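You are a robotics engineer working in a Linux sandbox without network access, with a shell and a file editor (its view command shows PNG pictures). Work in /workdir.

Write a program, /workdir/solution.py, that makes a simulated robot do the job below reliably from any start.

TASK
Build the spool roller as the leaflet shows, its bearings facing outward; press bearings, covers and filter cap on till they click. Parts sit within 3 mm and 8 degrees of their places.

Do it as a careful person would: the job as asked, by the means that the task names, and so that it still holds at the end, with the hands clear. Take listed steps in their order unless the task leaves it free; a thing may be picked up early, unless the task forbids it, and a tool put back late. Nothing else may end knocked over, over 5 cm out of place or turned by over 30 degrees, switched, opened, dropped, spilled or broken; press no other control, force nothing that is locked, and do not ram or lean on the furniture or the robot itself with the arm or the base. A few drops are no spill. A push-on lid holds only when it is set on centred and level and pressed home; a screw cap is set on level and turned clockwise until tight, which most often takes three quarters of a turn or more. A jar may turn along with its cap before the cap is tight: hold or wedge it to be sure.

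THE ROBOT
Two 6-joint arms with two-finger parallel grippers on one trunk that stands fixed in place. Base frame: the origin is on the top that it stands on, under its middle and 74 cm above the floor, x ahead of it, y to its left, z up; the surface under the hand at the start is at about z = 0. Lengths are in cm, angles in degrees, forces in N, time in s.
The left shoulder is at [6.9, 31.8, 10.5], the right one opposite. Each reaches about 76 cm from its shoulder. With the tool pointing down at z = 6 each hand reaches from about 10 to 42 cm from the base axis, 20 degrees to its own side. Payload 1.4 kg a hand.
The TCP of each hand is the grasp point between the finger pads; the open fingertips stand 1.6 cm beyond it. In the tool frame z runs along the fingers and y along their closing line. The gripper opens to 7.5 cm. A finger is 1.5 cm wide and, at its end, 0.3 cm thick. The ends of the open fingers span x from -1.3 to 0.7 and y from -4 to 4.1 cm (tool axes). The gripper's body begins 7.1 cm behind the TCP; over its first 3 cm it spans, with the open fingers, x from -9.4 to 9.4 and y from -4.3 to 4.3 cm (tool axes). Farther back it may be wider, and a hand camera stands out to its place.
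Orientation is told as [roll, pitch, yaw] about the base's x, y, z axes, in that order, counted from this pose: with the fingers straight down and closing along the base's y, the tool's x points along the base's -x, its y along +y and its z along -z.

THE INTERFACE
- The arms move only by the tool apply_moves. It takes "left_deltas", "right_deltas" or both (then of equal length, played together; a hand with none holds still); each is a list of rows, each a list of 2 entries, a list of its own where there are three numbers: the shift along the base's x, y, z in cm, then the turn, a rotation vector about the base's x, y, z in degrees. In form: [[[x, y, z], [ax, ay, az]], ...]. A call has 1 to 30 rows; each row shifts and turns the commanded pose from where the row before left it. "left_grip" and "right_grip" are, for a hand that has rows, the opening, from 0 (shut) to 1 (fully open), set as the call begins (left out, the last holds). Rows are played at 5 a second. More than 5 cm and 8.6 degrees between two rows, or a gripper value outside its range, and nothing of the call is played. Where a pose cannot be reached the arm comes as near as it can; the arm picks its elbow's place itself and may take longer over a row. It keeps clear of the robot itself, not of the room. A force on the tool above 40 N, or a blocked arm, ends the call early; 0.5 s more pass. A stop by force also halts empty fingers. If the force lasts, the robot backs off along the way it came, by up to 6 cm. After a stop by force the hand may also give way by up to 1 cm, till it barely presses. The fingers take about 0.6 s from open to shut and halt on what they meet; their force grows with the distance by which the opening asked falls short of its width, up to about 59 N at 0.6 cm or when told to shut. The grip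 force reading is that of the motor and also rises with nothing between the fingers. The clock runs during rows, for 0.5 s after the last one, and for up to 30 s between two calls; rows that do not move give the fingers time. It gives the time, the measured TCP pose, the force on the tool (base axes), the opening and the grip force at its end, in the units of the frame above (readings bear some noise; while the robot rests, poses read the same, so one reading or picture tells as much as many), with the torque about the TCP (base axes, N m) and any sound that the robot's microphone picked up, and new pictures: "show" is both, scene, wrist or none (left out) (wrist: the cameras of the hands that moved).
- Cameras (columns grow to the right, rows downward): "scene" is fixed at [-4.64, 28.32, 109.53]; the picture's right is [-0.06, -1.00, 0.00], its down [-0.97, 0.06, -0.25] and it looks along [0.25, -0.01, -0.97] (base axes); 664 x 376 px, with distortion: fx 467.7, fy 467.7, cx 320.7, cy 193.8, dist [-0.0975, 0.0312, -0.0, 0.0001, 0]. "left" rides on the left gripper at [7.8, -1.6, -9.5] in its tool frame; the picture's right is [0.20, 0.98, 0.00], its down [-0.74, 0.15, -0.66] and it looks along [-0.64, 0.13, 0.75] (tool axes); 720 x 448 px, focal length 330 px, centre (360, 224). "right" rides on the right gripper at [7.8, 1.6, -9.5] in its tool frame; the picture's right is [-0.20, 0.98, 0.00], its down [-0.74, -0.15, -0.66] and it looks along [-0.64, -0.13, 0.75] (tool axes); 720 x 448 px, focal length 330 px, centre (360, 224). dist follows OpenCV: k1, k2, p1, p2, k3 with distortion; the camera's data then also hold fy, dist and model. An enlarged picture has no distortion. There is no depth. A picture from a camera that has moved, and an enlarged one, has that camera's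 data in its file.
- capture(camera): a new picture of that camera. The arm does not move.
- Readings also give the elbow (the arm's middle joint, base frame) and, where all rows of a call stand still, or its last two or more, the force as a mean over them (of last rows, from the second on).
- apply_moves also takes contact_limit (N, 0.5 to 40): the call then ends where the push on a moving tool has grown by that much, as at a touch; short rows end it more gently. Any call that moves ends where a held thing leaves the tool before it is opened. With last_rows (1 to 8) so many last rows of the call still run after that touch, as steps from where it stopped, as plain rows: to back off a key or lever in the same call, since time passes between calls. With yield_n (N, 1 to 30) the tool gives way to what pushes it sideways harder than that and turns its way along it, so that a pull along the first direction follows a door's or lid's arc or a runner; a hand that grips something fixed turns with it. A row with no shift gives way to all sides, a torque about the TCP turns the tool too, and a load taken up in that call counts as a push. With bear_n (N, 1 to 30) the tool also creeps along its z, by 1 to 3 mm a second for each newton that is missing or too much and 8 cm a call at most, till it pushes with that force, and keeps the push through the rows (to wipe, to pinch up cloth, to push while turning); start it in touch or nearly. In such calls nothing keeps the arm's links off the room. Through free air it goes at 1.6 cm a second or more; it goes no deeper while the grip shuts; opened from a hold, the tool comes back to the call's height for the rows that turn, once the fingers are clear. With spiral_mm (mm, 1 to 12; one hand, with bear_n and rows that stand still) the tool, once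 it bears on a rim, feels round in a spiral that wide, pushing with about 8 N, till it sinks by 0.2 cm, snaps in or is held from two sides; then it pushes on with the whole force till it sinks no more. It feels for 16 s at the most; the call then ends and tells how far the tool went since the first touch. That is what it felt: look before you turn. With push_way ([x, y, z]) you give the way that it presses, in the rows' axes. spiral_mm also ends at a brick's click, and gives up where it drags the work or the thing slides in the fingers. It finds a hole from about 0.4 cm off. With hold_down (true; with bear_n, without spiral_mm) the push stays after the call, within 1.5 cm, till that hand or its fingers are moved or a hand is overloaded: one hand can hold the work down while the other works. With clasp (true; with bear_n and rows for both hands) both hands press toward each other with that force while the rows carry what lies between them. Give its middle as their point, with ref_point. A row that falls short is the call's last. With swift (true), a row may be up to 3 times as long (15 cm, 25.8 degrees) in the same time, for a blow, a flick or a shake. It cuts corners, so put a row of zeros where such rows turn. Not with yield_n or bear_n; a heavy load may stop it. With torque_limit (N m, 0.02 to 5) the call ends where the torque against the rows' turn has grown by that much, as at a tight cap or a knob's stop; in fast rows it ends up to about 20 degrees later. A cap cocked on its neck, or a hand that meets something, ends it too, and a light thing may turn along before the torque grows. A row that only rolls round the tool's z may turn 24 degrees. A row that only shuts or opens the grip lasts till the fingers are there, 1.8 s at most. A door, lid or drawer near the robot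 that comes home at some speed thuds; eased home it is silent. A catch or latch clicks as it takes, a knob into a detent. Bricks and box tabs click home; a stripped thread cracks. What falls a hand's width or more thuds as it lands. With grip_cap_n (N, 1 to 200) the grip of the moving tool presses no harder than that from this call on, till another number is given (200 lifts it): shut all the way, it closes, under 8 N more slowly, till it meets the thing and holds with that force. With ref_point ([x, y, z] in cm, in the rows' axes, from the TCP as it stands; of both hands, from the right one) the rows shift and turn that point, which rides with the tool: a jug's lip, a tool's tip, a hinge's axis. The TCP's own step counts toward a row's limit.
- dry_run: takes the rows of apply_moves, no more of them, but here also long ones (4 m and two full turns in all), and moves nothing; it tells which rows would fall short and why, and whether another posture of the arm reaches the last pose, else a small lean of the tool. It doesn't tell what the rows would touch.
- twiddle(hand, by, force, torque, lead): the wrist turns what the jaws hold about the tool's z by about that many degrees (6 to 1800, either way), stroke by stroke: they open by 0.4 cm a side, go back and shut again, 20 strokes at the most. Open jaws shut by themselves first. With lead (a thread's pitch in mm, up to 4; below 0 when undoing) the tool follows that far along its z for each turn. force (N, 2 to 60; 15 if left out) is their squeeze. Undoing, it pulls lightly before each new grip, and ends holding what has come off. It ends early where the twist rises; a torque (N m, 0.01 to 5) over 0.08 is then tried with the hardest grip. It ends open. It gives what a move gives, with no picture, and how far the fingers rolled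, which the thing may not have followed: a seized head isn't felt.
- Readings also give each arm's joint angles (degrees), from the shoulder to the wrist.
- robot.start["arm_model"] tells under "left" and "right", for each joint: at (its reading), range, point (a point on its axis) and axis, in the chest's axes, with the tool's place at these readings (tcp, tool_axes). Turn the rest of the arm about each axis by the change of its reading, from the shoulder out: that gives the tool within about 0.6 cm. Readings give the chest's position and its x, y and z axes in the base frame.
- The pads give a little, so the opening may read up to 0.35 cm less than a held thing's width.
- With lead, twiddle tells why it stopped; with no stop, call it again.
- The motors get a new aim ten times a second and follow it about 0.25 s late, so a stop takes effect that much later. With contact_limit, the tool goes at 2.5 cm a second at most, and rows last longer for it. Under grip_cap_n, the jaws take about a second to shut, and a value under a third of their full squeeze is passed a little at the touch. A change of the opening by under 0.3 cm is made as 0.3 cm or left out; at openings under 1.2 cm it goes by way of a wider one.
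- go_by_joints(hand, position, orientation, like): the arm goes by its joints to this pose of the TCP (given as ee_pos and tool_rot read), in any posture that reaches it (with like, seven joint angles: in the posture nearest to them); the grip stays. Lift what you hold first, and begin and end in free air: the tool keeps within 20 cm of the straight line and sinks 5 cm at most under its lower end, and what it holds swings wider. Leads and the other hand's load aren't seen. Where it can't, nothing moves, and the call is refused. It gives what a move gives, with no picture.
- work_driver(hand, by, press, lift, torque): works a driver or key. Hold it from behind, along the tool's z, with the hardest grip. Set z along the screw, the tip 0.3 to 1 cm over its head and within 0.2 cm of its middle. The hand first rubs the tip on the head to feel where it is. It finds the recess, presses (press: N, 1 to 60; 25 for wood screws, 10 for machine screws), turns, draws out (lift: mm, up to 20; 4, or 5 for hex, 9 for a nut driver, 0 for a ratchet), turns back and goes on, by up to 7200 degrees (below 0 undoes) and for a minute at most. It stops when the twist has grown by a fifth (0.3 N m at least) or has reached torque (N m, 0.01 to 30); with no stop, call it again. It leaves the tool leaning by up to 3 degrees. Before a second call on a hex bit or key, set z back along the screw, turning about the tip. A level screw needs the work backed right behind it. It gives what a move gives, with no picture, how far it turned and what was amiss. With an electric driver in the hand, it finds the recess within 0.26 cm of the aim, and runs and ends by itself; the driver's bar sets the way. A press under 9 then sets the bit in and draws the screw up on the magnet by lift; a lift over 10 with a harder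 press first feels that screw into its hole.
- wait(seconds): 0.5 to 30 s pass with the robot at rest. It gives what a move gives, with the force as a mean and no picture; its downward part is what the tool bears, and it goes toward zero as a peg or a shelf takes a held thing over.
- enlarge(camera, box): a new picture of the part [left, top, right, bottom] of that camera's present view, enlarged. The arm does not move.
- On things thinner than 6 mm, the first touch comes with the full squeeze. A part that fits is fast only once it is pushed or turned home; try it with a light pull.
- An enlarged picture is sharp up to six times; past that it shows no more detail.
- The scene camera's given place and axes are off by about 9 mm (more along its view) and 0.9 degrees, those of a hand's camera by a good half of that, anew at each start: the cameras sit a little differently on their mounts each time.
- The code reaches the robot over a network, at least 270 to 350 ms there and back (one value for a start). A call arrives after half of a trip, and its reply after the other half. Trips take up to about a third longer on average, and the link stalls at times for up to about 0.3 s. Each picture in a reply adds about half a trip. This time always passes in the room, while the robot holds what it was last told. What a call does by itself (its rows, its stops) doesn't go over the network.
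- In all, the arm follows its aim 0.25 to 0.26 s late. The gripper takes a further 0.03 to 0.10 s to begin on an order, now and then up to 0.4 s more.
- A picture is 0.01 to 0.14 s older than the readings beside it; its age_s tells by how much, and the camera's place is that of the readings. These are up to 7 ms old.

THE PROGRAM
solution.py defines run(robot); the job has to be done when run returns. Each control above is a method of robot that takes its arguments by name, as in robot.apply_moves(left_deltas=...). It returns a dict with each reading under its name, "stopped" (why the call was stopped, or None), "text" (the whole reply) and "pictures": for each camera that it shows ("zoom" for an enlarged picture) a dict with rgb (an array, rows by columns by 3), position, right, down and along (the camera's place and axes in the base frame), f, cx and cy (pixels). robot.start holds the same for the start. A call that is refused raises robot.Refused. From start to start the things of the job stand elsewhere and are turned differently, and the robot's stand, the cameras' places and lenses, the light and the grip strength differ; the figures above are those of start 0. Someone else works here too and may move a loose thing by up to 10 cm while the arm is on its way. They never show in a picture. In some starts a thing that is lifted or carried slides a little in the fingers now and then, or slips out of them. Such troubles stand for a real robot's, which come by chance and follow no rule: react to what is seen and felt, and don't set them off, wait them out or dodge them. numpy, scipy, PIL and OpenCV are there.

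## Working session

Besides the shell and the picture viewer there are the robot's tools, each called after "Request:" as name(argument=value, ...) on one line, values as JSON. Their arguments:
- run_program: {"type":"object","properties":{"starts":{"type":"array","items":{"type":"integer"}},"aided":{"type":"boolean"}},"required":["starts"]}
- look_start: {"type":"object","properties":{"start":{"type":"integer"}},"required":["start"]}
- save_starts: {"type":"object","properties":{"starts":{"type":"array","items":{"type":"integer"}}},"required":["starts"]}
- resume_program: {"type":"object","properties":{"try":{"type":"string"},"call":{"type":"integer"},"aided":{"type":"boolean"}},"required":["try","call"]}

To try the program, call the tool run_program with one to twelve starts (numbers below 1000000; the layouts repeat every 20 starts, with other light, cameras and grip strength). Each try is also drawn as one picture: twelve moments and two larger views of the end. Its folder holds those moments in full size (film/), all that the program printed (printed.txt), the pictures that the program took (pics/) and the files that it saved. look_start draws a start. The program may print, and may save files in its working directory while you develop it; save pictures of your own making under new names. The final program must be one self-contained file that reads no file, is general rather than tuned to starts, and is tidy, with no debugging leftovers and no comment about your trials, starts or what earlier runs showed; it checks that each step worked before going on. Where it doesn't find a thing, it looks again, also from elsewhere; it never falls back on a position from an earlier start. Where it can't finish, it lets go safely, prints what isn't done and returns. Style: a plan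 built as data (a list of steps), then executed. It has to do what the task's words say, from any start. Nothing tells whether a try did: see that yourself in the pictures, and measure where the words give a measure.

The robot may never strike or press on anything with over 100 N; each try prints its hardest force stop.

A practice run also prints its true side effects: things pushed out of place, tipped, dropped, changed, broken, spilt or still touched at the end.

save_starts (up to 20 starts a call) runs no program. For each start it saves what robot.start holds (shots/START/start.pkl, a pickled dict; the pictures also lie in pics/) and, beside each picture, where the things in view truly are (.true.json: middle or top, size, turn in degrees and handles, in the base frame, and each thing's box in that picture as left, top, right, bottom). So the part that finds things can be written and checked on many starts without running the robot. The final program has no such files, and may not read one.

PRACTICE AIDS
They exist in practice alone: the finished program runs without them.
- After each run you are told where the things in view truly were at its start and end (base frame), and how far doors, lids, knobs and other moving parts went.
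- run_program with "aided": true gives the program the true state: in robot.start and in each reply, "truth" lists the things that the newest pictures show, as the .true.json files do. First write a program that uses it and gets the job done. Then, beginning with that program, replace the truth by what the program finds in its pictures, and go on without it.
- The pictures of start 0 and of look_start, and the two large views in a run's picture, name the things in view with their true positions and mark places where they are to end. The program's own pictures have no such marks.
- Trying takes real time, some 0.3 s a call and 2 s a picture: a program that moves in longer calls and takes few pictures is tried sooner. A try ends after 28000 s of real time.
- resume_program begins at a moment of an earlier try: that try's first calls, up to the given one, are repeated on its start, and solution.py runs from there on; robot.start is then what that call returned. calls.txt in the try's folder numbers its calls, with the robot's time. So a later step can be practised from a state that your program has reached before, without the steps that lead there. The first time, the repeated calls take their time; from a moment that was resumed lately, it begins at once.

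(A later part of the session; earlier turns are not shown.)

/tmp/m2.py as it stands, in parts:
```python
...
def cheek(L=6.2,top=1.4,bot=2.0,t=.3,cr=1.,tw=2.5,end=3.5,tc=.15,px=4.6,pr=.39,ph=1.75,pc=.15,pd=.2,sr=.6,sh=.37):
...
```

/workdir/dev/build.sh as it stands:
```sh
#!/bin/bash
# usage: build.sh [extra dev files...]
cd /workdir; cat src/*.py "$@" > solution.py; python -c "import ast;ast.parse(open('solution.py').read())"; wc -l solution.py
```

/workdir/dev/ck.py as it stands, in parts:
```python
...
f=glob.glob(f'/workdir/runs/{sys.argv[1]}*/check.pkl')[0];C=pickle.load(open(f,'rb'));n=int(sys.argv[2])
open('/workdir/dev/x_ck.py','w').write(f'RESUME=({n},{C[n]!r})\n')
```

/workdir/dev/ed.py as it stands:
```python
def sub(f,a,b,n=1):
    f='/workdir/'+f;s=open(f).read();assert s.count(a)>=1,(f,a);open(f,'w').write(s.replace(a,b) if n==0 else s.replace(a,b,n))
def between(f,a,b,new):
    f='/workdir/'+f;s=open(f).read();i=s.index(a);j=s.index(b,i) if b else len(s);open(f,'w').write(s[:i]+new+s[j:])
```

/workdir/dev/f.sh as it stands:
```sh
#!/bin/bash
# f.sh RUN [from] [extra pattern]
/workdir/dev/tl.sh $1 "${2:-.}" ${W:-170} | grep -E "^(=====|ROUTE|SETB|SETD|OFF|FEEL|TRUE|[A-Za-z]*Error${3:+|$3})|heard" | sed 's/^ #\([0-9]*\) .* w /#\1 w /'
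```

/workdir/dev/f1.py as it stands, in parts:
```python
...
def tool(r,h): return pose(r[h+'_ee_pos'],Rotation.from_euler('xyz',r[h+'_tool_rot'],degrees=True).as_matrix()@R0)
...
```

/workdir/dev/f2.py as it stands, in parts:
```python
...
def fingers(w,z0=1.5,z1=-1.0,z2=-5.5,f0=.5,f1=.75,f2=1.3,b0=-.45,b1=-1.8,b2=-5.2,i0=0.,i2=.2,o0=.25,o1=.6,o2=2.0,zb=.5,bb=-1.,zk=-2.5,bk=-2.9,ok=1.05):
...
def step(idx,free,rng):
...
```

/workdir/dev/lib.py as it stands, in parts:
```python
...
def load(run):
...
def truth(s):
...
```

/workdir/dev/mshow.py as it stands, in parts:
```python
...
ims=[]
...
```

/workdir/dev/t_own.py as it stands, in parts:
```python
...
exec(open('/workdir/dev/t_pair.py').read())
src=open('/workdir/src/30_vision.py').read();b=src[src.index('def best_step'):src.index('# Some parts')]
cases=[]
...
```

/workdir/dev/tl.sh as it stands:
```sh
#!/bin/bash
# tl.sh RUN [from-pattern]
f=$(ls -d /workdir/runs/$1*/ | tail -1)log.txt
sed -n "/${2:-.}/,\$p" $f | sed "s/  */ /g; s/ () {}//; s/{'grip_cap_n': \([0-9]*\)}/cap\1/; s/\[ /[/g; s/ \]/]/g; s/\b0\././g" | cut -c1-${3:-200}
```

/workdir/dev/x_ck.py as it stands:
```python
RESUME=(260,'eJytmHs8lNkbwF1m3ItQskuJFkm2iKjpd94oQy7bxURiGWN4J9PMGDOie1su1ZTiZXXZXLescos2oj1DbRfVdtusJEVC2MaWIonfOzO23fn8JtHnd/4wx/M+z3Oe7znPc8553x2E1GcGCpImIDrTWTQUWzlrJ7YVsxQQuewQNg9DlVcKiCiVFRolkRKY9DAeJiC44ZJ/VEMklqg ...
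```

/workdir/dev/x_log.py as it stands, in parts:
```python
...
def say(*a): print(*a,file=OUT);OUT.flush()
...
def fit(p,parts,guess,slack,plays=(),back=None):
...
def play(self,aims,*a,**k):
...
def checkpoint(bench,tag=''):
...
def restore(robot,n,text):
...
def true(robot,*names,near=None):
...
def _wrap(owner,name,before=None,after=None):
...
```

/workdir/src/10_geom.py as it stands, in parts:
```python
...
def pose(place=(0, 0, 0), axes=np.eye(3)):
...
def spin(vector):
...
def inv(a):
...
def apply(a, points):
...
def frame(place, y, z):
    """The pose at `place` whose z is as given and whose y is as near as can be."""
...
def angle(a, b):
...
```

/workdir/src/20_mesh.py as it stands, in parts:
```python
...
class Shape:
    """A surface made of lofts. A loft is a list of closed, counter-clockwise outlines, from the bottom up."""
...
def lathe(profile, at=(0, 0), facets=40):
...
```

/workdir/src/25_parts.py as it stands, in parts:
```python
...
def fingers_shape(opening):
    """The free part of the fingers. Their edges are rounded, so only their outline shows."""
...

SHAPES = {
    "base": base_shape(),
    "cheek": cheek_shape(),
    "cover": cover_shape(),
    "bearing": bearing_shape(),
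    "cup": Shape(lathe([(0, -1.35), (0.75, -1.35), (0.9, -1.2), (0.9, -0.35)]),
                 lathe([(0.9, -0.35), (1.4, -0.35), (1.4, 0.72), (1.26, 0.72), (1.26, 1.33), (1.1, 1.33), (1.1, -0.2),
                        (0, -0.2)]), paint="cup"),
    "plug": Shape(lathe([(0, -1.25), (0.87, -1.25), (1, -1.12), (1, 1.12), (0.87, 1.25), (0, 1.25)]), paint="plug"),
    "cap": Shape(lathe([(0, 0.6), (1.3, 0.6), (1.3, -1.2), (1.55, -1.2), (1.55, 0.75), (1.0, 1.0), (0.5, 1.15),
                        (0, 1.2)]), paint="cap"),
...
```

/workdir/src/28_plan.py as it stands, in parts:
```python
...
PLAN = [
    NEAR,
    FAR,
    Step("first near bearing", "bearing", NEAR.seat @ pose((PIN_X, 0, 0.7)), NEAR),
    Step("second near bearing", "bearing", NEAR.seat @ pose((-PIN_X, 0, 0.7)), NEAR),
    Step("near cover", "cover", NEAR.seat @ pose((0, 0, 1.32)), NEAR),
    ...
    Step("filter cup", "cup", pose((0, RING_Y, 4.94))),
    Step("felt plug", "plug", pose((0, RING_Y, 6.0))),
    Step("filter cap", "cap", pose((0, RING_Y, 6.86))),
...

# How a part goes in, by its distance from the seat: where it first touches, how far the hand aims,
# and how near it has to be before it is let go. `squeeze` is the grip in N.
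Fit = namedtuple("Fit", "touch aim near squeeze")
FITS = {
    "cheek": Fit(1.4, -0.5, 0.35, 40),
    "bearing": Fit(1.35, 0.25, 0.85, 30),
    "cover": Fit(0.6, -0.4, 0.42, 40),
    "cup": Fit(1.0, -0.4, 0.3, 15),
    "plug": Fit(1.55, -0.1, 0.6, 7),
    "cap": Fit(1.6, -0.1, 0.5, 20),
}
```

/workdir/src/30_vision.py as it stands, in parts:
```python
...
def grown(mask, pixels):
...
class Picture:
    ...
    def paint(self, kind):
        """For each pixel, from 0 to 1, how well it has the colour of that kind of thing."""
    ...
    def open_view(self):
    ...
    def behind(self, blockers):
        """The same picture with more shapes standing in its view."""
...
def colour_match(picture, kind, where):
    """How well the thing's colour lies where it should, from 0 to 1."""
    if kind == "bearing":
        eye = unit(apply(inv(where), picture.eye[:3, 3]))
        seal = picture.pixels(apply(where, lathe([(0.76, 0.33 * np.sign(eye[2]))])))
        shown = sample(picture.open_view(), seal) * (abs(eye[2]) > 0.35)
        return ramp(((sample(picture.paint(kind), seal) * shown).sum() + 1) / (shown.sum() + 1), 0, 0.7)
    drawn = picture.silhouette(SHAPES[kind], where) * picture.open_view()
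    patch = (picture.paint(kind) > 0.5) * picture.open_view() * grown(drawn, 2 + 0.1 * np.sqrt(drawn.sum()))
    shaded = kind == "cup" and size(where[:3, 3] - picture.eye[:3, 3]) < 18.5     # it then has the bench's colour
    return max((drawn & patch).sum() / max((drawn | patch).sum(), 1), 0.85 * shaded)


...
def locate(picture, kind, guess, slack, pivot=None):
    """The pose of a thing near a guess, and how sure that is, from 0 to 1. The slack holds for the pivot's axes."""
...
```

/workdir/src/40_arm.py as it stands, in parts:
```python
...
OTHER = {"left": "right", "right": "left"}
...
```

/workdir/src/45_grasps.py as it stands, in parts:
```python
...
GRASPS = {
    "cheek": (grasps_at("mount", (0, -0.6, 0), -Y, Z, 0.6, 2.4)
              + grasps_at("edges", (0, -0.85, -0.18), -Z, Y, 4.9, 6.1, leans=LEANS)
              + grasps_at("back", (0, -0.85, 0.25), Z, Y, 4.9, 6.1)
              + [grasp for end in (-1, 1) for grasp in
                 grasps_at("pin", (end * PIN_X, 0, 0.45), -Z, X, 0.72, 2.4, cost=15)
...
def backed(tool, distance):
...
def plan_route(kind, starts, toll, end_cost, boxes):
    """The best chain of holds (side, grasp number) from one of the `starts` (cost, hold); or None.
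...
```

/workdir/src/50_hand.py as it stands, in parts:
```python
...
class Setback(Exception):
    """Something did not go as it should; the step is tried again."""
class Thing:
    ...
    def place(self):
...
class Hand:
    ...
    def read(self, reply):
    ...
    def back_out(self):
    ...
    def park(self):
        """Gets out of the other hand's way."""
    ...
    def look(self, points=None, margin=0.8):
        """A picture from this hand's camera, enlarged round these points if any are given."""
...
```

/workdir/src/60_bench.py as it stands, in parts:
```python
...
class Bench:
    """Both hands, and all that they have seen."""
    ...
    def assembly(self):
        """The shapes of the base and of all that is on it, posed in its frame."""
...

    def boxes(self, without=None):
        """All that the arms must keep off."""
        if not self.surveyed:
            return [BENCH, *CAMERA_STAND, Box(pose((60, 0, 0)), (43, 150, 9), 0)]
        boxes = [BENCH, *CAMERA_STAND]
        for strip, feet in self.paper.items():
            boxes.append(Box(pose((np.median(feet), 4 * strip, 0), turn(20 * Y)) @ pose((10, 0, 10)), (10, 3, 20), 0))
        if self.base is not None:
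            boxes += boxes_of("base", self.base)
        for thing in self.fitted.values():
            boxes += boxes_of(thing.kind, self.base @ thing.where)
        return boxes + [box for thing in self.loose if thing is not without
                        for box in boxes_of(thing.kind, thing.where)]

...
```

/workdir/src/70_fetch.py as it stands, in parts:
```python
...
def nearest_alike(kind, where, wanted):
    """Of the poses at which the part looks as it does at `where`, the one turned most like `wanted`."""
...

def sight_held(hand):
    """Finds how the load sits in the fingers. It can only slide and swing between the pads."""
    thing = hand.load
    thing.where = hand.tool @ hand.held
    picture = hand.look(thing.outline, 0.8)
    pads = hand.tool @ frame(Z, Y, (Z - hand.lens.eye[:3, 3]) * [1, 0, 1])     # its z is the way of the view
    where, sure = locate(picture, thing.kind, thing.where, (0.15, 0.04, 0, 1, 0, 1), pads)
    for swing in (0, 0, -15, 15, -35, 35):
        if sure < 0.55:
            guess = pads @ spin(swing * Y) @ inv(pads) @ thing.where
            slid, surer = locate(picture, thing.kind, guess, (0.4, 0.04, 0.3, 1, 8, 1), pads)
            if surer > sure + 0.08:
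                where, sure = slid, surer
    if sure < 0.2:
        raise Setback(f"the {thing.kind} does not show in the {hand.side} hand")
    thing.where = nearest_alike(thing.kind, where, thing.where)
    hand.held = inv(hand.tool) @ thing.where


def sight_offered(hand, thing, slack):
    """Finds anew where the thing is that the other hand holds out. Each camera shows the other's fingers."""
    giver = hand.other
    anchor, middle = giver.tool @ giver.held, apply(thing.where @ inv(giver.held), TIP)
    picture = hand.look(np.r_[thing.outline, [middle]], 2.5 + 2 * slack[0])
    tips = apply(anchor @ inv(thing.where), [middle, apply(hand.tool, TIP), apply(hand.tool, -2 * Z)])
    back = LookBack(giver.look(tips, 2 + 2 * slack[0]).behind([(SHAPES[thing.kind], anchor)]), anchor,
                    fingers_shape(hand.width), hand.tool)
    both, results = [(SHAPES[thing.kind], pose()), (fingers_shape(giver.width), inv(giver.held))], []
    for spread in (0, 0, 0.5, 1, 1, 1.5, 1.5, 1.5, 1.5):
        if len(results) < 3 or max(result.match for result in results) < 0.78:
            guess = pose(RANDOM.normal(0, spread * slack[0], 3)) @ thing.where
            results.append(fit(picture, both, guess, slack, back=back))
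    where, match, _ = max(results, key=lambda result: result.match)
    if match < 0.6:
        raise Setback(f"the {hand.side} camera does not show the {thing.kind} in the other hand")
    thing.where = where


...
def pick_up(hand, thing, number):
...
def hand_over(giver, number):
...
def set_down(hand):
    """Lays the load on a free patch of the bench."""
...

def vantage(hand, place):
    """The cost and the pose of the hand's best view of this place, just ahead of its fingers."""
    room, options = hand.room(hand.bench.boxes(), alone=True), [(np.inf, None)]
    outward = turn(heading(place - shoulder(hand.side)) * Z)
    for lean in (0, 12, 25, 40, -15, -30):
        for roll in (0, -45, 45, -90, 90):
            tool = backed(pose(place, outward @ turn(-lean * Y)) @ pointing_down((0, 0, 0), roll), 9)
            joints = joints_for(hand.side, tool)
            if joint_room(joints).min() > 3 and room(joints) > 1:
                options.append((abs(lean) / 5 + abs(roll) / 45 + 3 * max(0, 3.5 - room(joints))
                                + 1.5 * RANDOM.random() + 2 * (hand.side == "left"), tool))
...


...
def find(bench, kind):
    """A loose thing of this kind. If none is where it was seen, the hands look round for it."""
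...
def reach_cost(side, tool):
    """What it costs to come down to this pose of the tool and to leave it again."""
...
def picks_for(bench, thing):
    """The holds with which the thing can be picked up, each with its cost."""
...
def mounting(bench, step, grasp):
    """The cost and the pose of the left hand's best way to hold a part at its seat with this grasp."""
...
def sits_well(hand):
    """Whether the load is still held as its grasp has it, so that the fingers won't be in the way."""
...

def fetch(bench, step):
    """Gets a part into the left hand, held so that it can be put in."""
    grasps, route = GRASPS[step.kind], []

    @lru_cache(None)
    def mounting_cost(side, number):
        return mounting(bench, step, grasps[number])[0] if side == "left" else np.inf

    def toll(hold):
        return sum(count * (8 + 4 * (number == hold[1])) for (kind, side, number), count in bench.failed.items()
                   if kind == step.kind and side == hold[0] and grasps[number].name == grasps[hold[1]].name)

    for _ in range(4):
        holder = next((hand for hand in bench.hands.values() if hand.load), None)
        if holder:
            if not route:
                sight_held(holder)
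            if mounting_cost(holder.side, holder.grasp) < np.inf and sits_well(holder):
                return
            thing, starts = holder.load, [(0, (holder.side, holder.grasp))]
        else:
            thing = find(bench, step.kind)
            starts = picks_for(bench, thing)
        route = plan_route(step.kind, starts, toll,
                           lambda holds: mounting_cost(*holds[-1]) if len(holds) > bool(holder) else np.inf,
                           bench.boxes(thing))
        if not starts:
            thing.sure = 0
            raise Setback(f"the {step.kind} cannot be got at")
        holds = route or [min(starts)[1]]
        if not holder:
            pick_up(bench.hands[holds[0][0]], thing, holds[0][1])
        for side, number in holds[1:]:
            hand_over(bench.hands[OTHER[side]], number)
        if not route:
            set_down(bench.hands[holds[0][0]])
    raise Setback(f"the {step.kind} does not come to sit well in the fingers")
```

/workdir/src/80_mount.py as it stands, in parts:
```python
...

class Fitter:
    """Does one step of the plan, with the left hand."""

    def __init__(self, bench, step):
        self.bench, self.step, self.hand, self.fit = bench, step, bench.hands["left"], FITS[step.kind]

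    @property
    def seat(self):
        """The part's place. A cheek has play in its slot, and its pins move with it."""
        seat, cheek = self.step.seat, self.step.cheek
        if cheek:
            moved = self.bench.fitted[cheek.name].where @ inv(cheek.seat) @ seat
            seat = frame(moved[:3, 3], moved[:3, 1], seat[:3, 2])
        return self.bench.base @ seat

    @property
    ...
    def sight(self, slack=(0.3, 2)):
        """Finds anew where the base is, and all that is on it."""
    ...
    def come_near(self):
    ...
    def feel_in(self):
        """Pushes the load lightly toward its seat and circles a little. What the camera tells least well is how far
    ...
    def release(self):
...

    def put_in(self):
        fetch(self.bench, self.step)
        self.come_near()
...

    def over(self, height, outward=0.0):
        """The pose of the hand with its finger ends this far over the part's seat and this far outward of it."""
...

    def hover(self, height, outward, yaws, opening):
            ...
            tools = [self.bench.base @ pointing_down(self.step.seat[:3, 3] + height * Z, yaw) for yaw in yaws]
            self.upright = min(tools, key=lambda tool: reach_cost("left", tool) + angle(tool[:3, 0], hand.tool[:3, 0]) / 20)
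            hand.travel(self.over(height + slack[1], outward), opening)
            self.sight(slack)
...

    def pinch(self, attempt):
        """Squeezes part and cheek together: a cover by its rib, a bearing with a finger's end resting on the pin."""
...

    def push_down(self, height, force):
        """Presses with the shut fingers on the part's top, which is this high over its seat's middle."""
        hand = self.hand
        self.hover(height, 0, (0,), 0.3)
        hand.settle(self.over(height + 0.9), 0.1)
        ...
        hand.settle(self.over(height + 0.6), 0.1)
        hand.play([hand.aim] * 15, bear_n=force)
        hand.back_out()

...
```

View /tmp/a.png

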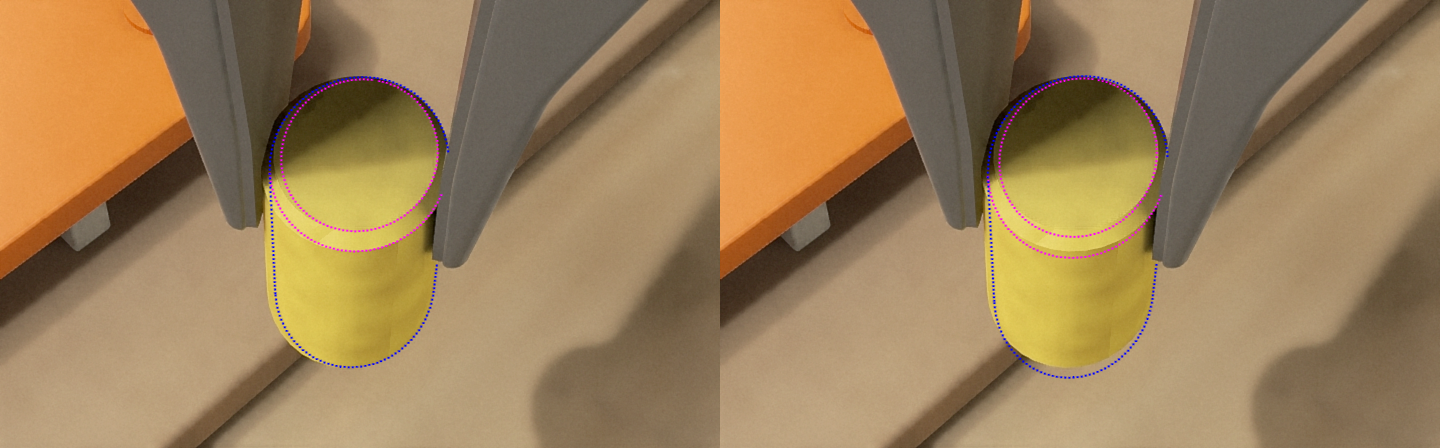

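```bash
cd /workdir && cat > /tmp/e.py <<'E'
exec(open('/workdir/dev/ed.py').read())
f='src/25_parts.py'
sub(f,'SHAPES = {\n','PLUG = np.array(lathe([(0, -1.25), (0.87, -1.25), (1, -1.12), (1, 1.12), (0.87, 1.25), (0, 1.25)]))\nSHAPES = {\n')
sub(f,'''    "plug": Shape(lathe([(0, -1.25), (0.87, -1.25), (1, -1.12), (1, 1.12), (0.87, 1.25), (0, 1.25)]), paint="plug"),
''','''    "plug": Shape(PLUG, paint="plug"),
    "pinched plug": Shape(PLUG * [1, 0.93, 1], paint="plug"),
''')
sub('src/28_plan.py','Fit(1.55, -0.1, 0.6, 7)','Fit(1.55, -0.1, 0.6, 4)')
sub('src/30_vision.py','''    patch = (picture.paint(kind) > 0.5) * picture.open_view() * grown(drawn, 2 + 0.1 * np.sqrt(drawn.sum()))
''','''    around = grown(drawn, 2 + 0.1 * np.sqrt(drawn.sum())) * picture.open_view()
    patch = (picture.paint(SHAPES[kind].paint) > 0.5) * around
''')
f='src/70_fetch.py'
between(f,'def sight_held','def sight_offered','''def held_form(hand):
    """The name and the pose, in tool axes, of the shape that the load has. Felt is squashed between the pads."""
    if hand.load.kind == "plug":
        return "pinched plug", frame(hand.held[:3, 3], Y, hand.held[:3, 2])
    return hand.load.kind, hand.held


def sight_held(hand):
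    """Finds how the load sits in the fingers. It can only slide and swing between the pads."""
    thing, (form, at) = hand.load, held_form(hand)
    thing.where = hand.tool @ hand.held
    picture = hand.look(thing.outline, 0.8)
    pads = hand.tool @ frame(Z, Y, (Z - hand.lens.eye[:3, 3]) * [1, 0, 1])     # its z is the way of the view
    where, sure = locate(picture, form, hand.tool @ at, (0.15, 0.04, 0, 1, 0, 1), pads)
    for swing in (0, 0, -15, 15, -35, 35):
        if sure < 0.55:
            guess = pads @ spin(swing * Y) @ inv(pads) @ hand.tool @ at
            slid, surer = locate(picture, form, guess, (0.4, 0.04, 0.3, 1, 8, 1), pads)
            if surer > sure + 0.08:
                where, sure = slid, surer
    if sure < 0.2:
        raise Setback(f"the {thing.kind} does not show in the {hand.side} hand")
    thing.where = nearest_alike(thing.kind, where, thing.where)
    hand.held = inv(hand.tool) @ thing.where


''')
sub(f,'''    both, results = [(SHAPES[thing.kind], pose()), (fingers_shape(giver.width), inv(giver.held))], []
''','''    form, at = held_form(giver)
    both, results = [(SHAPES[form], inv(giver.held) @ at), (fingers_shape(giver.width), inv(giver.held))], []
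''')
E
python /tmp/e.py
cat > /tmp/t.py <<'E'
exec(open('/workdir/dev/lib.py').read())
for s in range(20):
    T=truth(s);o={}
    for t in T:
        n=t['name'].split()[-1]
        if n in('base','cup','plug','cap','cover','cheek'): o.setdefault(n,[]).append('(%.0f,%.0f,%.1f y%.0f t%s)'%(*t['centre'],t.get('yaw',0),t.get('tilt',0)))
    print(s,' '.join(k+''.join(v) for k,v in sorted(o.items())))
E
python /tmp/t.py; python dev/t_route.py
```

```text
0 base(29,26,2.3 y-90 t0) cap(33,60,2.0 y-145 t0) cheek(20,44,1.8 y-3 t8)(36,48,2.6 y-90 t0) cover(37,7,2.2 y95 t7)(36,-10,1.5 y-22 t0) cup(40,61,2.2 y123 t0) plug(42,50,1.3 y112 t0)
1 cap(23,43,2.0 y-39 t0) cheek(25,34,2.4 y-154 t8)(42,35,1.9 y18 t12) cover(39,-11,1.9 y-17 t16)(37,-20,1.5 y174 t0) cup(32,57,1.4 y2 t90) plug(44,51,1.0 y89 t90)
2 base(29,21,2.3 y-90 t0) cheek(25,43,2.6 y-93 t0)(41,42,1.7 y-95 t14) cover(35,2,2.0 y-36 t7)(36,-15,1.5 y157 t0) cup(39,59,2.2 y140 t0)
3 base(29,26,2.3 y-90 t0) cap(27,64,2.0 y-16 t0) cheek(22,53,1.8 y0 t0)(39,46,2.5 y-49 t15) cover(30,-9,1.5 y-115 t0)(42,5,1.7 y171 t10) cup(37,60,2.2 y-90 t0) plug(22,46,2.1 y171 t0)
4 base(29,16,2.3 y-90 t0) cap(41,53,1.7 y26 t20) cheek(26,38,2.6 y-90 t0)(35,38,2.6 y-90 t0) cover(33,-19,1.5 y-163 t0)(42,3,1.1 y-67 t19) cup(44,34,1.4 y89 t90) plug(37,48,2.1 y150 t0)
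5 base(29,21,2.3 y-90 t0) cap(32,59,2.0 y-1 t0) cheek(21,44,1.9 y152 t8)(36,42,2.6 y-91 t0) cover(34,2,2.2 y147 t10)(39,-12,1.5 y131 t0) cup(38,54,2.2 y-32 t0) plug(29,34,2.1 y63 t0)
6 base(29,16,2.3 y-90 t0) cap(29,55,1.7 y-142 t22) cheek(22,33,1.8 y-1 t0)(36,39,2.6 y60 t0) cover(36,-12,1.9 y144 t5)(33,-21,1.5 y-178 t0) cup(40,49,2.2 y6 t0) plug(24,42,2.1 y1 t0)
7 cap(30,53,2.0 y101 t0) cheek(26,38,2.6 y-89 t0)(39,40,2.6 y-152 t14) cover(37,-0,1.5 y135 t0)(42,-16,1.3 y111 t11) cup(36,57,1.4 y-179 t90) plug(19,44,1.0 y88 t90)
8 base(24,26,2.3 y-90 t0) cap(20,60,2.0 y-90 t0) cheek(25,46,2.4 y-79 t9)(36,51,2.0 y-128 t11) cover(14,13,1.0 y83 t17)(34,-0,2.0 y-114 t26) cup(33,64,2.2 y39 t0) plug(32,40,2.1 y-123 t0)
9 base(29,26,2.3 y-90 t0) cap(20,48,1.7 y169 t25) cheek(26,48,2.6 y-90 t0)(39,49,2.3 y160 t13) cover(38,-6,1.5 y131 t0)(39,7,2.1 y68 t7) cup(30,66,1.4 y112 t60) plug(37,39,2.1 y-58 t0)
10 base(29,16,2.3 y-90 t0) cap(20,44,1.7 y-179 t23) cheek(26,38,2.6 y-90 t0)(36,41,2.5 y103 t7) cover(40,-14,1.5 y-21 t0)(35,-21,1.5 y-1 t0) cup(37,50,2.2 y-90 t0) plug(39,24,1.3 y116 t0)
11 cap(25,50,2.0 y-90 t0) cheek(23,37,2.2 y-170 t10)(41,36,1.7 y105 t15) cover(38,-4,2.3 y176 t0)(42,-15,1.3 y-114 t10) cup(35,52,2.2 y-124 t0) plug(27,46,2.1 y30 t0)
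12 base(29,21,2.3 y-90 t0) cap(32,60,1.7 y-171 t24) cheek(24,41,2.4 y-161 t10)(40,44,2.1 y107 t15) cover(29,-4,2.1 y100 t29)(42,8,1.3 y64 t9) cup(40,54,2.2 y59 t0) plug(24,55,2.1 y160 t0)
13 cap(20,44,1.7 y52 t21) cheek(28,35,2.5 y81 t7)(42,50,1.6 y102 t12) cover(31,-6,2.3 y-90 t0)(41,-4,1.4 y-52 t9) cup(33,56,1.4 y38 t60) plug(21,48,2.1 y-76 t0)
14 base(29,26,2.3 y-90 t0) cap(22,56,2.0 y-31 t0) cheek(21,46,1.7 y-147 t7)(34,45,2.2 y-103 t8) cover(35,-9,1.5 y-2 t0)(39,12,1.4 y-101 t7) cup(37,57,2.2 y-101 t0) plug(30,59,2.1 y-162 t0)
15 base(29,26,2.3 y-90 t0) cap(36,55,2.0 y151 t0) cheek(20,47,1.6 y-90 t14)(41,46,2.0 y157 t11) cover(33,-6,1.5 y60 t0)(40,9,1.8 y-122 t13) cup(42,63,1.4 y161 t60) plug(19,62,1.0 y-90 t90)
16 base(29,26,2.3 y-90 t0) cap(17,57,1.2 y156 t180) cheek(27,47,2.6 y-94 t0)(38,48,2.6 y84 t0) cover(35,-9,1.5 y-113 t0)(40,8,1.5 y-71 t0) cup(18,42,1.4 y-97 t90) plug(32,53,2.1 y-102 t0)
17 base(29,26,2.3 y-90 t0) cheek(21,44,2.0 y-171 t9)(42,40,1.7 y47 t9) cover(40,-1,1.5 y-159 t0)(42,11,1.2 y118 t8) cup(40,60,2.2 y-141 t0)
18 base(29,16,2.3 y-90 t0) cheek(24,35,2.5 y-136 t10)(39,31,2.0 y79 t7) cover(37,-8,2.3 y18 t0)(34,-19,1.5 y-156 t0) cup(30,55,1.4 y-173 t60) plug(30,47,2.1 y-24 t0)
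19 base(29,26,2.3 y-90 t0) cap(33,69,1.2 y74 t180) cheek(20,51,1.7 y-170 t6)(42,41,1.7 y145 t7) cover(42,1,1.2 y-85 t17)(29,-13,1.1 y180 t18) cup(32,52,2.2 y-23 t0) plug(23,44,2.1 y-144 t0)
cheek (30, 45, 2) 30 0 6 [('l', 2, 'edges'), ('r', 13, 'corner'), ('l', 0, 'mount')] ['gap 2.86 z 9 c 9', 'gap 2.18 z 10 c 10'] 4s
cheek (40, 55, 2) 200 10 3 [('l', 5, 'edges'), ('r', 16, 'corner'), ('l', 1, 'mount')] ['gap 0.65 z 9 c 13', 'gap 2.18 z 10 c 10'] 4s
cover (33, -10, 2) 30 0 8 [('r', 4, 'rib'), ('l', 0, 'mount')] ['gap 0.66 z 6 c 7'] 3s
cover (39, 9, 2) 70 0 22 [('l', 7, 'rib'), ('r', 32, 'end'), ('l', 0, 'mount')] ['gap 2.78 z 7 c 7', 'gap 1.15 z 9 c 10'] 4s
bearing (24, 0, 2) 0 0 18 [('r', 24, 'lying'), ('l', 12, 'mount')] ['gap 0.37 z 6 c 8'] 3s
bearing (20, 34, 1) 0 0 8 [('l', 35, 'lying'), ('r', 14, 'mount'), ('l', 9, 'mount')] ['gap 0.37 z 6 c 9', 'gap 0.37 z 7 c 9'] 5s
bearing (14, 20, 1) 30 90 3 [('l', 6, 'mount')] [] 1s
cup (30, 50, 2) 0 0 20 [('l', 0, 'mount')] [] 0s
cup (30, 50, 2) 50 90 5 [('l', 79, 'side'), ('r', 36, 'bottom'), ('l', 7, 'mount')] ['gap 0.70 z 6 c 9', 'gap 0.40 z 17 c 19'] 7s
cup (20, 50, 2) 0 180 21 None None 7s
plug (30, 50, 2) 0 0 20 [('l', 0, 'mount')] [] 0s
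plug (30, 50, 2) 50 90 5 [('l', 78, 'side'), ('r', 12, 'mount'), ('l', 38, 'bottom')] ['gap 0.47 z 6 c 10', 'gap 1.21 z 11 c 16'] 8s
plug (20, 50, 2) 0 180 21 [('l', 37, 'bottom')] [] 0s
cap (30, 50, 2) 0 0 20 [('l', 0, 'mount')] [] 0s
cap (30, 50, 2) 50 90 7 [('l', 79, 'side'), ('r', 54, 'bottom'), ('l', 3, 'mount')] ['gap 0.75 z 6 c 9', 'gap 1.60 z 12 c 16'] 8s
cap (20, 50, 2) 0 180 21 [('l', 68, 'bottom'), ('r', 88, 'side'), ('l', 7, 'mount')] ['gap 0.08 z 10 c 11', 'gap 0.23 z 6 c 8'] 11s
cup (30, 60, 1.4) 200 60 5 [('l', 103, 'side'), ('r', 120, 'side'), ('l', 9, 'mount')] ['gap 0.51 z 8 c 9', 'gap 0.77 z 9 c 11'] 4s
cap (40, 55, 2) 130 25 3 [('l', 103, 'side'), ('r', 132, 'side'), ('l', 9, 'mount')] ['gap 0.64 z 8 c 10', 'gap 1.01 z 9 c 11'] 5s
```

```bash
cd /workdir && cat > /tmp/e.py <<'E'
exec(open('/workdir/dev/ed.py').read())
f='src/70_fetch.py'
between(f,'def fetch(bench',None,'''def fetch(bench, step):
    """Gets a part into the left hand, held so that it can be put in."""
    grasps, route = GRASPS[step.kind], []

    @lru_cache(None)
    def mounting_cost(side, number):
        return mounting(bench, step, grasps[number])[0] if side == "left" else np.inf

    def toll(hold):
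        return sum(count * (8 + 4 * (number == hold[1])) for (kind, side, number), count in bench.failed.items()
                   if kind == step.kind and side == hold[0] and grasps[number].name == grasps[hold[1]].name)

    def ready(holds):
        return mounting_cost(*holds[-1]) if len(holds) > bool(holder) else np.inf

    def upright(holds):
        return 0 if len(holds) > 1 and angle(grasps[holds[-1][1]].tool[:3, 2], -Z) < 5 else np.inf

    for _ in range(4):
        holder = next((hand for hand in bench.hands.values() if hand.load), None)
        if holder:
            if not route:
                check_hold(holder)
            if mounting_cost(holder.side, holder.grasp) < np.inf and sits_well(holder):
                return
            thing, starts = holder.load, [(0, (holder.side, holder.grasp))]
        else:
            thing = find(bench, step.kind)
            starts = picks_for(bench, thing)
        if not starts:
            thing.sure = 0
            raise Setback(f"the {step.kind} cannot be got at")
        boxes = bench.boxes(thing)
        route = (plan_route(step.kind, starts, toll, ready, boxes)
                 or plan_route(step.kind, starts, toll, upright, boxes) or [min(starts)[1]])
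        if not holder:
            pick_up(bench.hands[route[0][0]], thing, route[0][1])
        for side, number in route[1:]:
            hand_over(bench.hands[OTHER[side]], number)
        if ready(route) == np.inf:
            set_down(bench.hands[route[-1][0]])
    raise Setback(f"the {step.kind} does not come to sit well in the fingers")


''')
sub(f,'def vantage(','''def check_hold(hand):
    """A load that cannot be made out in the fingers is laid down, to be picked up afresh."""
    try:
        sight_held(hand)
    except Setback:
        set_down(hand)
        raise


def vantage(''')
f='src/80_mount.py'
sub(f,'''FITS[step.kind]

''','''FITS[step.kind]
        self.upright = None            # the hand's pose at the seat
        self.clicks = bench.clicks     # how many were heard before the part went in

''')
between(f,'    def put_in(self):','    def over(','')
sub(f,'''            self.upright = min(tools, key=lambda tool: reach_cost("left", tool) + angle(tool[:3, 0], hand.tool[:3, 0]) / 20)
''','''            self.upright = min(tools, key=lambda tool: reach_cost("left", tool) - tool[:3, 0] @ self.outward)
''')
between(f,'        hand.play([hand.aim] * 15, bear_n=force)',None,'''        hand.play([hand.aim] * 20, bear_n=force)
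        hand.aim = backed(hand.tool, -force / STIFFNESS)
        hand.back_out()
        hand.aim = hand.tool

    def lose(self):
        thing = self.bench.fitted.pop(self.step.name)
        self.bench.loose.append(Thing(thing.kind, pose(self.seat[:3, 3] * [1, 1, 0] + Z)))
        raise Setback(f"the {self.step.name} has fallen off")

    def press_home(self):
        """Presses till the click is heard."""
        for attempt in range(4):
            if self.bench.clicks == self.clicks and self.step.cheek:
                self.pinch(attempt)
            elif self.bench.clicks == self.clicks:
                self.push_down(self.fit.top, 30)
        if self.bench.clicks == self.clicks:
            raise Setback(f"the {self.step.name} does not click")
        self.bench.fitted[self.step.name].where = self.bench.home_of(self.step)

    def confirm(self):
        """Looks whether the part stands in its place."""
        bench, thing = self.bench, self.bench.fitted[self.step.name]
        self.sight()
        others = [(shape, bench.base @ at) for shape, at in bench.assembly() if at is not thing.where]
        picture = self.hand.look(apply(self.seat, SHAPES[thing.kind].corners)).behind(others)
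        where, match, _ = fit(picture, [(SHAPES[thing.kind], pose())], bench.base @ thing.where, (0.1, 2))
        if match < 0.4:
            self.lose()

    def carry_out(self):
        if self.step.name not in self.bench.fitted:
            fetch(self.bench, self.step)
            self.come_near()
            self.clicks = self.bench.clicks
            self.feel_in()
            self.release()
        if self.fit.clicks:
            self.press_home()
        else:
            self.confirm()
        if self.step.kind == "cover":
            Fitter(self.bench, self.step.cheek).push_down(FITS["cheek"].top, 4)


''')
sub(f,'''        seat, cheek = self.step.seat, self.step.cheek
        if cheek:
            moved = self.bench.fitted[cheek.name].where @ inv(cheek.seat) @ seat
            seat = frame(moved[:3, 3], moved[:3, 1], seat[:3, 2])
        return self.bench.base @ seat
''','''        home = self.bench.home_of(self.step)
        return self.bench.base @ frame(home[:3, 3], home[:3, 1], self.step.seat[:3, 2])
''')
sub(f,'''        """The part's place. A cheek has play in its slot, and its pins move with it."""
''','''        """The part's place, upright even if its cheek leans."""
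''')
sub(f,'class Fitter:','''STIFFNESS = 10     # N for each cm that the command lies beyond what the hand presses on


class Fitter:''')
sub(f,'def push_down(self, height, force):','def push_down(self, force):')
sub(f,'''on the part's top, which is this high over its seat's middle."""
        hand = self.hand
''','''on the part's top."""
        hand, height = self.hand, (SHAPES[self.step.kind].corners @ self.step.seat[2, :3]).max()
''')
sub(f,'push_down(self.fit.top, 30)','push_down(30)')
sub(f,'push_down(FITS["cheek"].top, 4)','push_down(4)')
sub('src/60_bench.py','    def boxes(self','''    def home_of(self, step):
        """A part's place in the base's frame. A cheek has play in its slot, and its pins move with it."""
        return self.fitted[step.cheek.name].where @ inv(step.cheek.seat) @ step.seat if step.cheek else step.seat

    def boxes(self''')
f='src/28_plan.py'
between(f,'# How a part goes in',None,'''# How a part goes in, by its distance from the seat: where it first touches, how far the hand aims,
# and how near it has to be before it is let go. `squeeze` is the grip in N.
Fit = namedtuple("Fit", "touch aim near squeeze clicks")
FITS = {
    "cheek": Fit(1.4, -0.5, 0.35, 40, clicks=False),
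    "bearing": Fit(1.35, 0.25, 0.85, 30, clicks=True),
    "cover": Fit(0.6, -0.4, 0.42, 40, clicks=True),
    "cup": Fit(1.0, -0.4, 0.3, 15, clicks=False),
    "plug": Fit(1.55, -0.1, 0.6, 4, clicks=False),
    "cap": Fit(1.6, -0.1, 0.5, 20, clicks=True),
}


''')
open('/workdir/src/90_run.py','w').write('''# ---------------------------------------------------------------- the job

TRIES = 10


def recover(bench):
    """Gets both hands into free air."""
    for hand in bench.hands.values():
        with suppress(Setback, bench.robot.Refused):
            hand.back_out()


def persist(bench, action):
    """Does the action, over again after each setback. Tells whether it worked."""
    for _ in range(TRIES):
        try:
            action()
            return True
        except (Setback, bench.robot.Refused) as setback:
            print(f"Setback: {setback}")
            recover(bench)
    return False


def stand_clear(bench):
    for hand in bench.hands.values():
        if hand.load:
            set_down(hand)
        hand.park()


def run(robot):
    bench, to_do = Bench(robot), list(PLAN)
    if persist(bench, bench.survey):
        while to_do and persist(bench, Fitter(bench, to_do[0]).carry_out):
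            print(f"Done: {to_do.pop(0).name}")
    persist(bench, lambda: stand_clear(bench))
    print("Not done: " + ", ".join(step.name for step in to_do) if to_do else "The spool roller is built.")
''')
open('/workdir/dev/x_full.py','w').write('''
_wrap(Fitter,'carry_out',lambda f:checkpoint(f.bench,'begin '+f.step.name),lambda r,f:true(f.bench.robot,'base','cheek','cover','bearing','cup','plug','cap',near=f.seat[:3,3]))
_wrap(Fitter,'confirm',lambda f:say('CONFIRM'))
_wrap(Fitter,'press_home',lambda f:checkpoint(f.bench,'press '+f.step.name))
_run=run
@logged
def run(robot):
    if not RESUME: return _run(robot)
    b=restore(robot,*RESUME[:2]);todo=PLAN[RESUME[2]:]
    while todo and persist(b,Fitter(b,todo[0]).carry_out): print('Done',todo.pop(0).name)
    persist(b,lambda:stand_clear(b))
''')
sub('dev/ck.py',"{C[n]!r})","{C[n]!r},{(sys.argv+[0])[3]})")
E
python /tmp/e.py; sed -i 's/^for _f in sorted(glob.glob(.\/workdir\/src\/\[1-8\]/for _f in sorted(glob.glob('"'"'\/workdir\/src\/[1-9]/' dev/lib.py; python dev/ck.py 021_start0 319 9; dev/build.sh dev/x_log.py dev/x_ck.py dev/x_full.py
```

```text
1836 solution.py
```

Request:
resume_program(try="021_start0", call=319, aided=true)

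```text
start 0: the program ran to its end; ended at 668 s after 92 calls; force stops 0; side effects: none; picture: runs/022_start0/film.png
truly, at the start (base frame, cm): roller cheek middle [20.0, 43.8, 1.8], turned -3.0 degrees; roller cheek middle [35.5, 47.5, 2.6], turned -90.0 degrees; filter cup middle [39.6, 61.3, 2.2], turned 123.0 degrees; felt plug middle [42.1, 49.9, 1.3], turned 112.0 degrees; skate bearing middle [24.3, 9.0, 2.0], turned -90.0 degrees; skate bearing middle [24.3, 3.3, 2.0], turned -90.0 degrees; bearing cover middle [36.6, 6.8, 2.2], turned 95.0 degrees; skate bearing middle [24.3, -2.4, 2.0], turned -90.0 degrees; skate bearing middle [24.3, -8.1, 2.0], turned -90.0 degrees; bearing cover middle [36.4, -10.5, 1.5], turned -22.0 degrees; filter cap middle [33.2, 59.8, 2.0], turned -145.0 degrees; blue shorts middle [43.9, -27.2, 3.2], its own corners (two of the hem, then the upper outer ends) [[39.9, -32.0, 0.1], [50.9, -30.1, 0.1], [52.6, -32.3, 2.6], [39.6, -36.3, 0.5]], the middle of its top edge [52.4, -28.0, 4.5], 19% lying open; cheek board middle [30.8, 51.5, 0.8], turned -90.0 degrees; yellow t-shirt middle [42.9, 77.6, 3.5], its own corners (two of the hem, then the upper outer ends) [[36.9, 75.2, 0.1], [42.0, 79.9, 0.1], [53.5, 76.5, 0.1], [45.4, 73.7, 0.1]], the middle of its top edge [44.5, 75.5, 7.7], 17% lying open; bearing board middle [30.8, 0.5, 1.0], turned -90.0 degrees; roller base middle [28.8, 26.0, 2.3], turned -90.0 degrees
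truly, at the end (base frame, cm): roller cheek middle [25.5, 28.8, 3.4], turned -90.0 degrees; roller cheek middle [35.6, 47.5, 2.6], turned -90.0 degrees; filter cup middle [28.8, 19.1, 5.0], turned 151.0 degrees; felt plug middle [28.7, 19.1, 6.2], turned -41.0 degrees; skate bearing middle [24.3, 9.0, 2.0], turned -90.0 degrees; skate bearing middle [24.3, 3.3, 2.0], turned -90.0 degrees; bearing cover middle [36.6, 6.8, 2.2], turned 95.0 degrees; skate bearing middle [25.4, 33.3, 4.2], turned 174.0 degrees; skate bearing middle [25.5, 24.3, 4.2], turned -152.0 degrees; bearing cover middle [24.4, 28.8, 4.1], turned -90.0 degrees; filter cap middle [28.8, 19.1, 6.9], turned 35.0 degrees; roller base middle [28.7, 26.0, 2.3], turned -90.0 degrees; cheek board middle [30.8, 51.5, 0.8], turned -90.0 degrees; blue shorts middle [43.9, -27.2, 3.2], its own corners (two of the hem, then the upper outer ends) [[39.9, -32.0, 0.1], [50.9, -30.1, 0.1], [52.6, -32.3, 2.6], [39.6, -36.3, 0.5]], the middle of its top edge [52.4, -28.0, 4.5], 19% lying open; bearing board middle [30.8, 0.5, 1.0], turned -90.0 degrees; roller leaflet middle [57.0, 30.9, 13.3], turned -88.0 degrees
Done felt plug
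Done filter cap
```

```bash
cd /workdir && W=230 dev/f.sh 022_start0 . "CONFIRM|HELD|.*bear_n"
```

```text
===== CHECKPOINT 319 begin felt plug
ROUTE plug [('l', 8, 'mount')] cpu 6
HELD left slip [.03 .07 -.05 -.67 .07 -.05]
===== CHECKPOINT 344 in hand felt plug
OFF [.31 .21 5.76] [.44 -.49 .85] true-est [-.01 .09 .24]
HELD left slip [.03 .07 -.05 -.52 .08 -.26]
OFF [-.03 -.02 2.86] [.45 -.09 .09] true-est [-.07 .02 .24]
FEEL
OFF [-.03 -.1 1.95] [.17 -.16 -.] true-est [-.07 .1 .25]
OFF [.06 -.1 -.03] [.14 .47 .05] true-est [-.16 .1 .23]
===== CHECKPOINT 354 is in felt plug
CONFIRM
TRUE [('r cup', [28.7, 19.1, 5.0], 0, 151.0), (' plug', [28.7, 19.1, 6.2], 0, -39.0), ('aring', [25.5, 24.3, 4.2], 93, -152.0), (' base', [28.7, 26.0, 2.3], 0, -90.0)]
===== CHECKPOINT 360 begin filter cap
ROUTE cap [('l', 3, 'mount')] cpu 0
HELD left slip [.02 . -.01 .11 .03 -.07]
===== CHECKPOINT 376 in hand filter cap
OFF [.23 -.01 6.07] [.14 .04 1.3] true-est [.07 .11 .07]
HELD left slip [.02 . -.01 .06 .03 -.08]
OFF [-.26 .12 2.91] [.19 .62 -.06] true-est [.06 -.02 -.07]
FEEL
OFF [-.05 -.11 1.9] [-.17 -.07 -.14] true-est [.05 .01 -.06]
OFF [-.04 -.07 1.94] [.02 -.16 -.04] true-est [.04 .07 -.]
OFF [-.04 -.06 .23] [-.19 -.72 -.05] true-est [.14 -.04 -.09]
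===== CHECKPOINT 392 is in filter cap
===== CHECKPOINT 395 press filter cap
#408 w .25 1.5 heard: snap
TRUE [('r cup', [28.8, 19.1, 5.0], 0, 151.0), (' plug', [28.7, 19.1, 6.2], 0, -41.0), ('aring', [25.5, 24.3, 4.2], 93, -152.0), ('r cap', [28.8, 19.1, 6.9], 0, 35.0), (' base', [28.7, 26.0, 2.3], 0, -90.0)]
```

```bash
cd /workdir && cat > /tmp/e.py <<'E'
exec(open('/workdir/dev/ed.py').read())
sub('src/28_plan.py','RING_Y, 6.0)','RING_Y, 6.19)')
sub('src/28_plan.py','Fit(1.55, -0.1, 0.6, 4,','Fit(1.35, 0.0, 0.6, 4,')
sub('src/25_parts.py','(1.1, -0.2),\n                        (0, -0.2)]','(1.1, 0),\n                        (0, 0)]')
E
python /tmp/e.py; dev/tl.sh 022_start0 "is in felt" 150 | grep -E "CONFIRM|fit|bear_n|#40[7-9]|#41" | head -30; python dev/mshow.py 3 .66 022s0:7,12,14,15,-4,-1; dev/build.sh dev/x_log.py dev/x_full.py
```

```text
CONFIRM
 fit bas+che+bea+bea+cov+cup+plu match .82 at [28.83 25.7 -.18] moved [-.14 .01 .06 .07 .42 .23]
 fit plu match .92 at [28.73 18.9 5.91] moved [.07 -.11 -.13 .11 -.12 .04]
 fit bas+che+bea+bea+cov+cup+plu match .00 at [28.83 25.7 -.18] moved [. . . . . .]
 fit bas+che+bea+bea+cov+cup+plu match .40 at [22.91 101.65 -.64] moved [.07 -.06 -.64 -.55 -.91 .36]
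 fit bas+che+bea+bea+cov+cup+plu match .50 at [20.42 99.93 .03] moved [-2.42 -1.79 .03 -1.07 .56 -.2]
 fit bas+che+bea+bea+cov+cup+plu match .83 at [28.77 25.6 -.15] moved [-.06 -.1 .03 -.13 -.01 -.37]
 fit bas+che+bea+bea+cov+cup+plu match .83 at [28.9 25.62 -.21] moved [.13 .02 -.06 .16 -.36 .17]
 fit bas+che+bea+bea+cov+cup+plu match .85 at [28.94 25.68 -.21] moved [.04 .06 -. . -.04 .08]
 fit bas+che+bea+bea+cov+cup+plu match .86 at [28.93 25.76 -.24] moved [-. .08 -.03 .03 .07 .1]
 fit bas+che+bea+bea+cov+cup+plu match .83 at [28.98 25.74 -.23] moved [.05 -.03 .02 .21 .56 .01]
 fit bas+che+bea+bea+cov+cup+plu+cap match .79 at [28.73 25.67 -.03] moved [-.24 -.06 .19 .01 .18 .34]
 fit bas+che+bea+bea+cov+cup+plu+cap match .80 at [28.76 25.62 -.09] moved [.02 -.05 -.06 -.06 .05 -.16]
 fit bas+che+bea+bea+cov+cup+plu+cap match .79 at [28.77 25.69 -.03] moved [.01 .06 .06 .08 .1 -.02]
 #407 t657 l 2 [28.84 19.07 10.38] err [-.01 -. .16] F [.6 -.8 .3] w .25 .1 
 #408 t662 l 20 () {'bear_n': 30} [28.57 19.1 9.21] err [-.28 .03 -1.01] F [1.9 1.4 30.6] w .25 1.5 heard: snap
 #409 t664 l 11 [28.93 19.06 12.62] err [-.03 -.05 -1.09] F [-.8 .8 -1.] w .25 .1 
 #411 t667 l 8 (None,) {} [19.24 34.92 14.1] err [.24 -.08 .1] F [. . .4] w .25 .1 
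1835 solution.py
```

View /tmp/a.png

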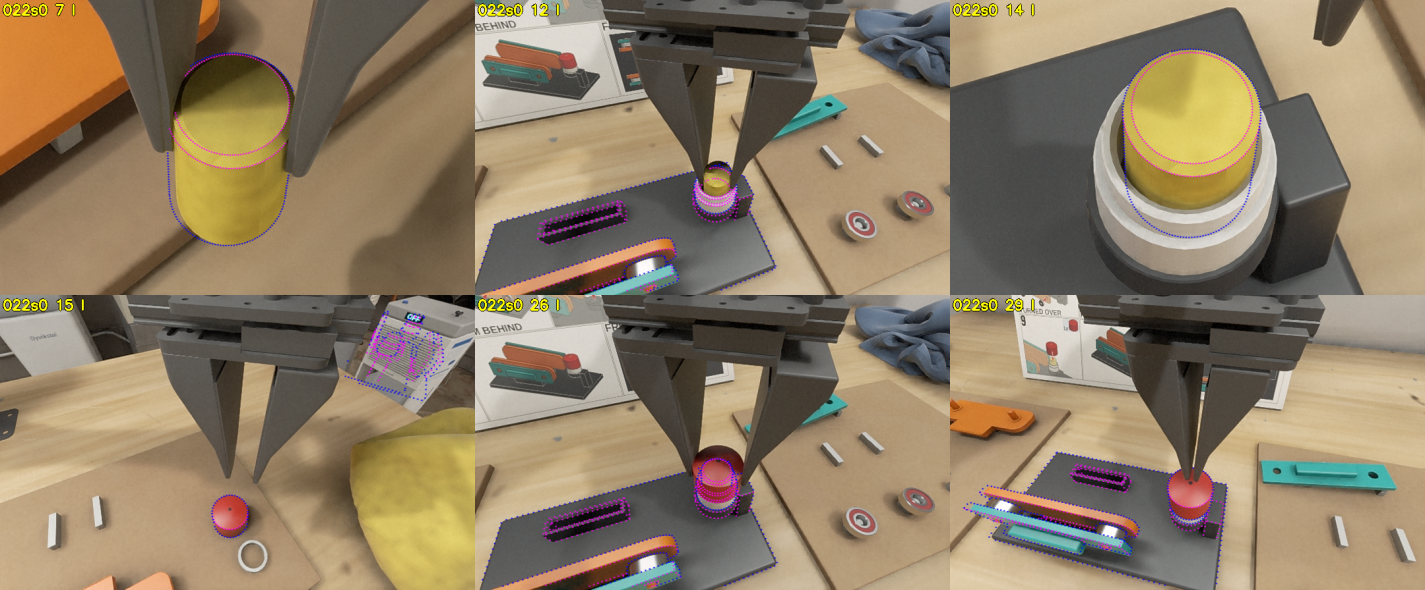

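```bash
cd /workdir && sed -i 's/^STIFFNESS = 10 /STIFFNESS = 7.5 /' src/80_mount.py && dev/build.sh dev/x_log.py dev/x_full.py
```

```text
1835 solution.py
```

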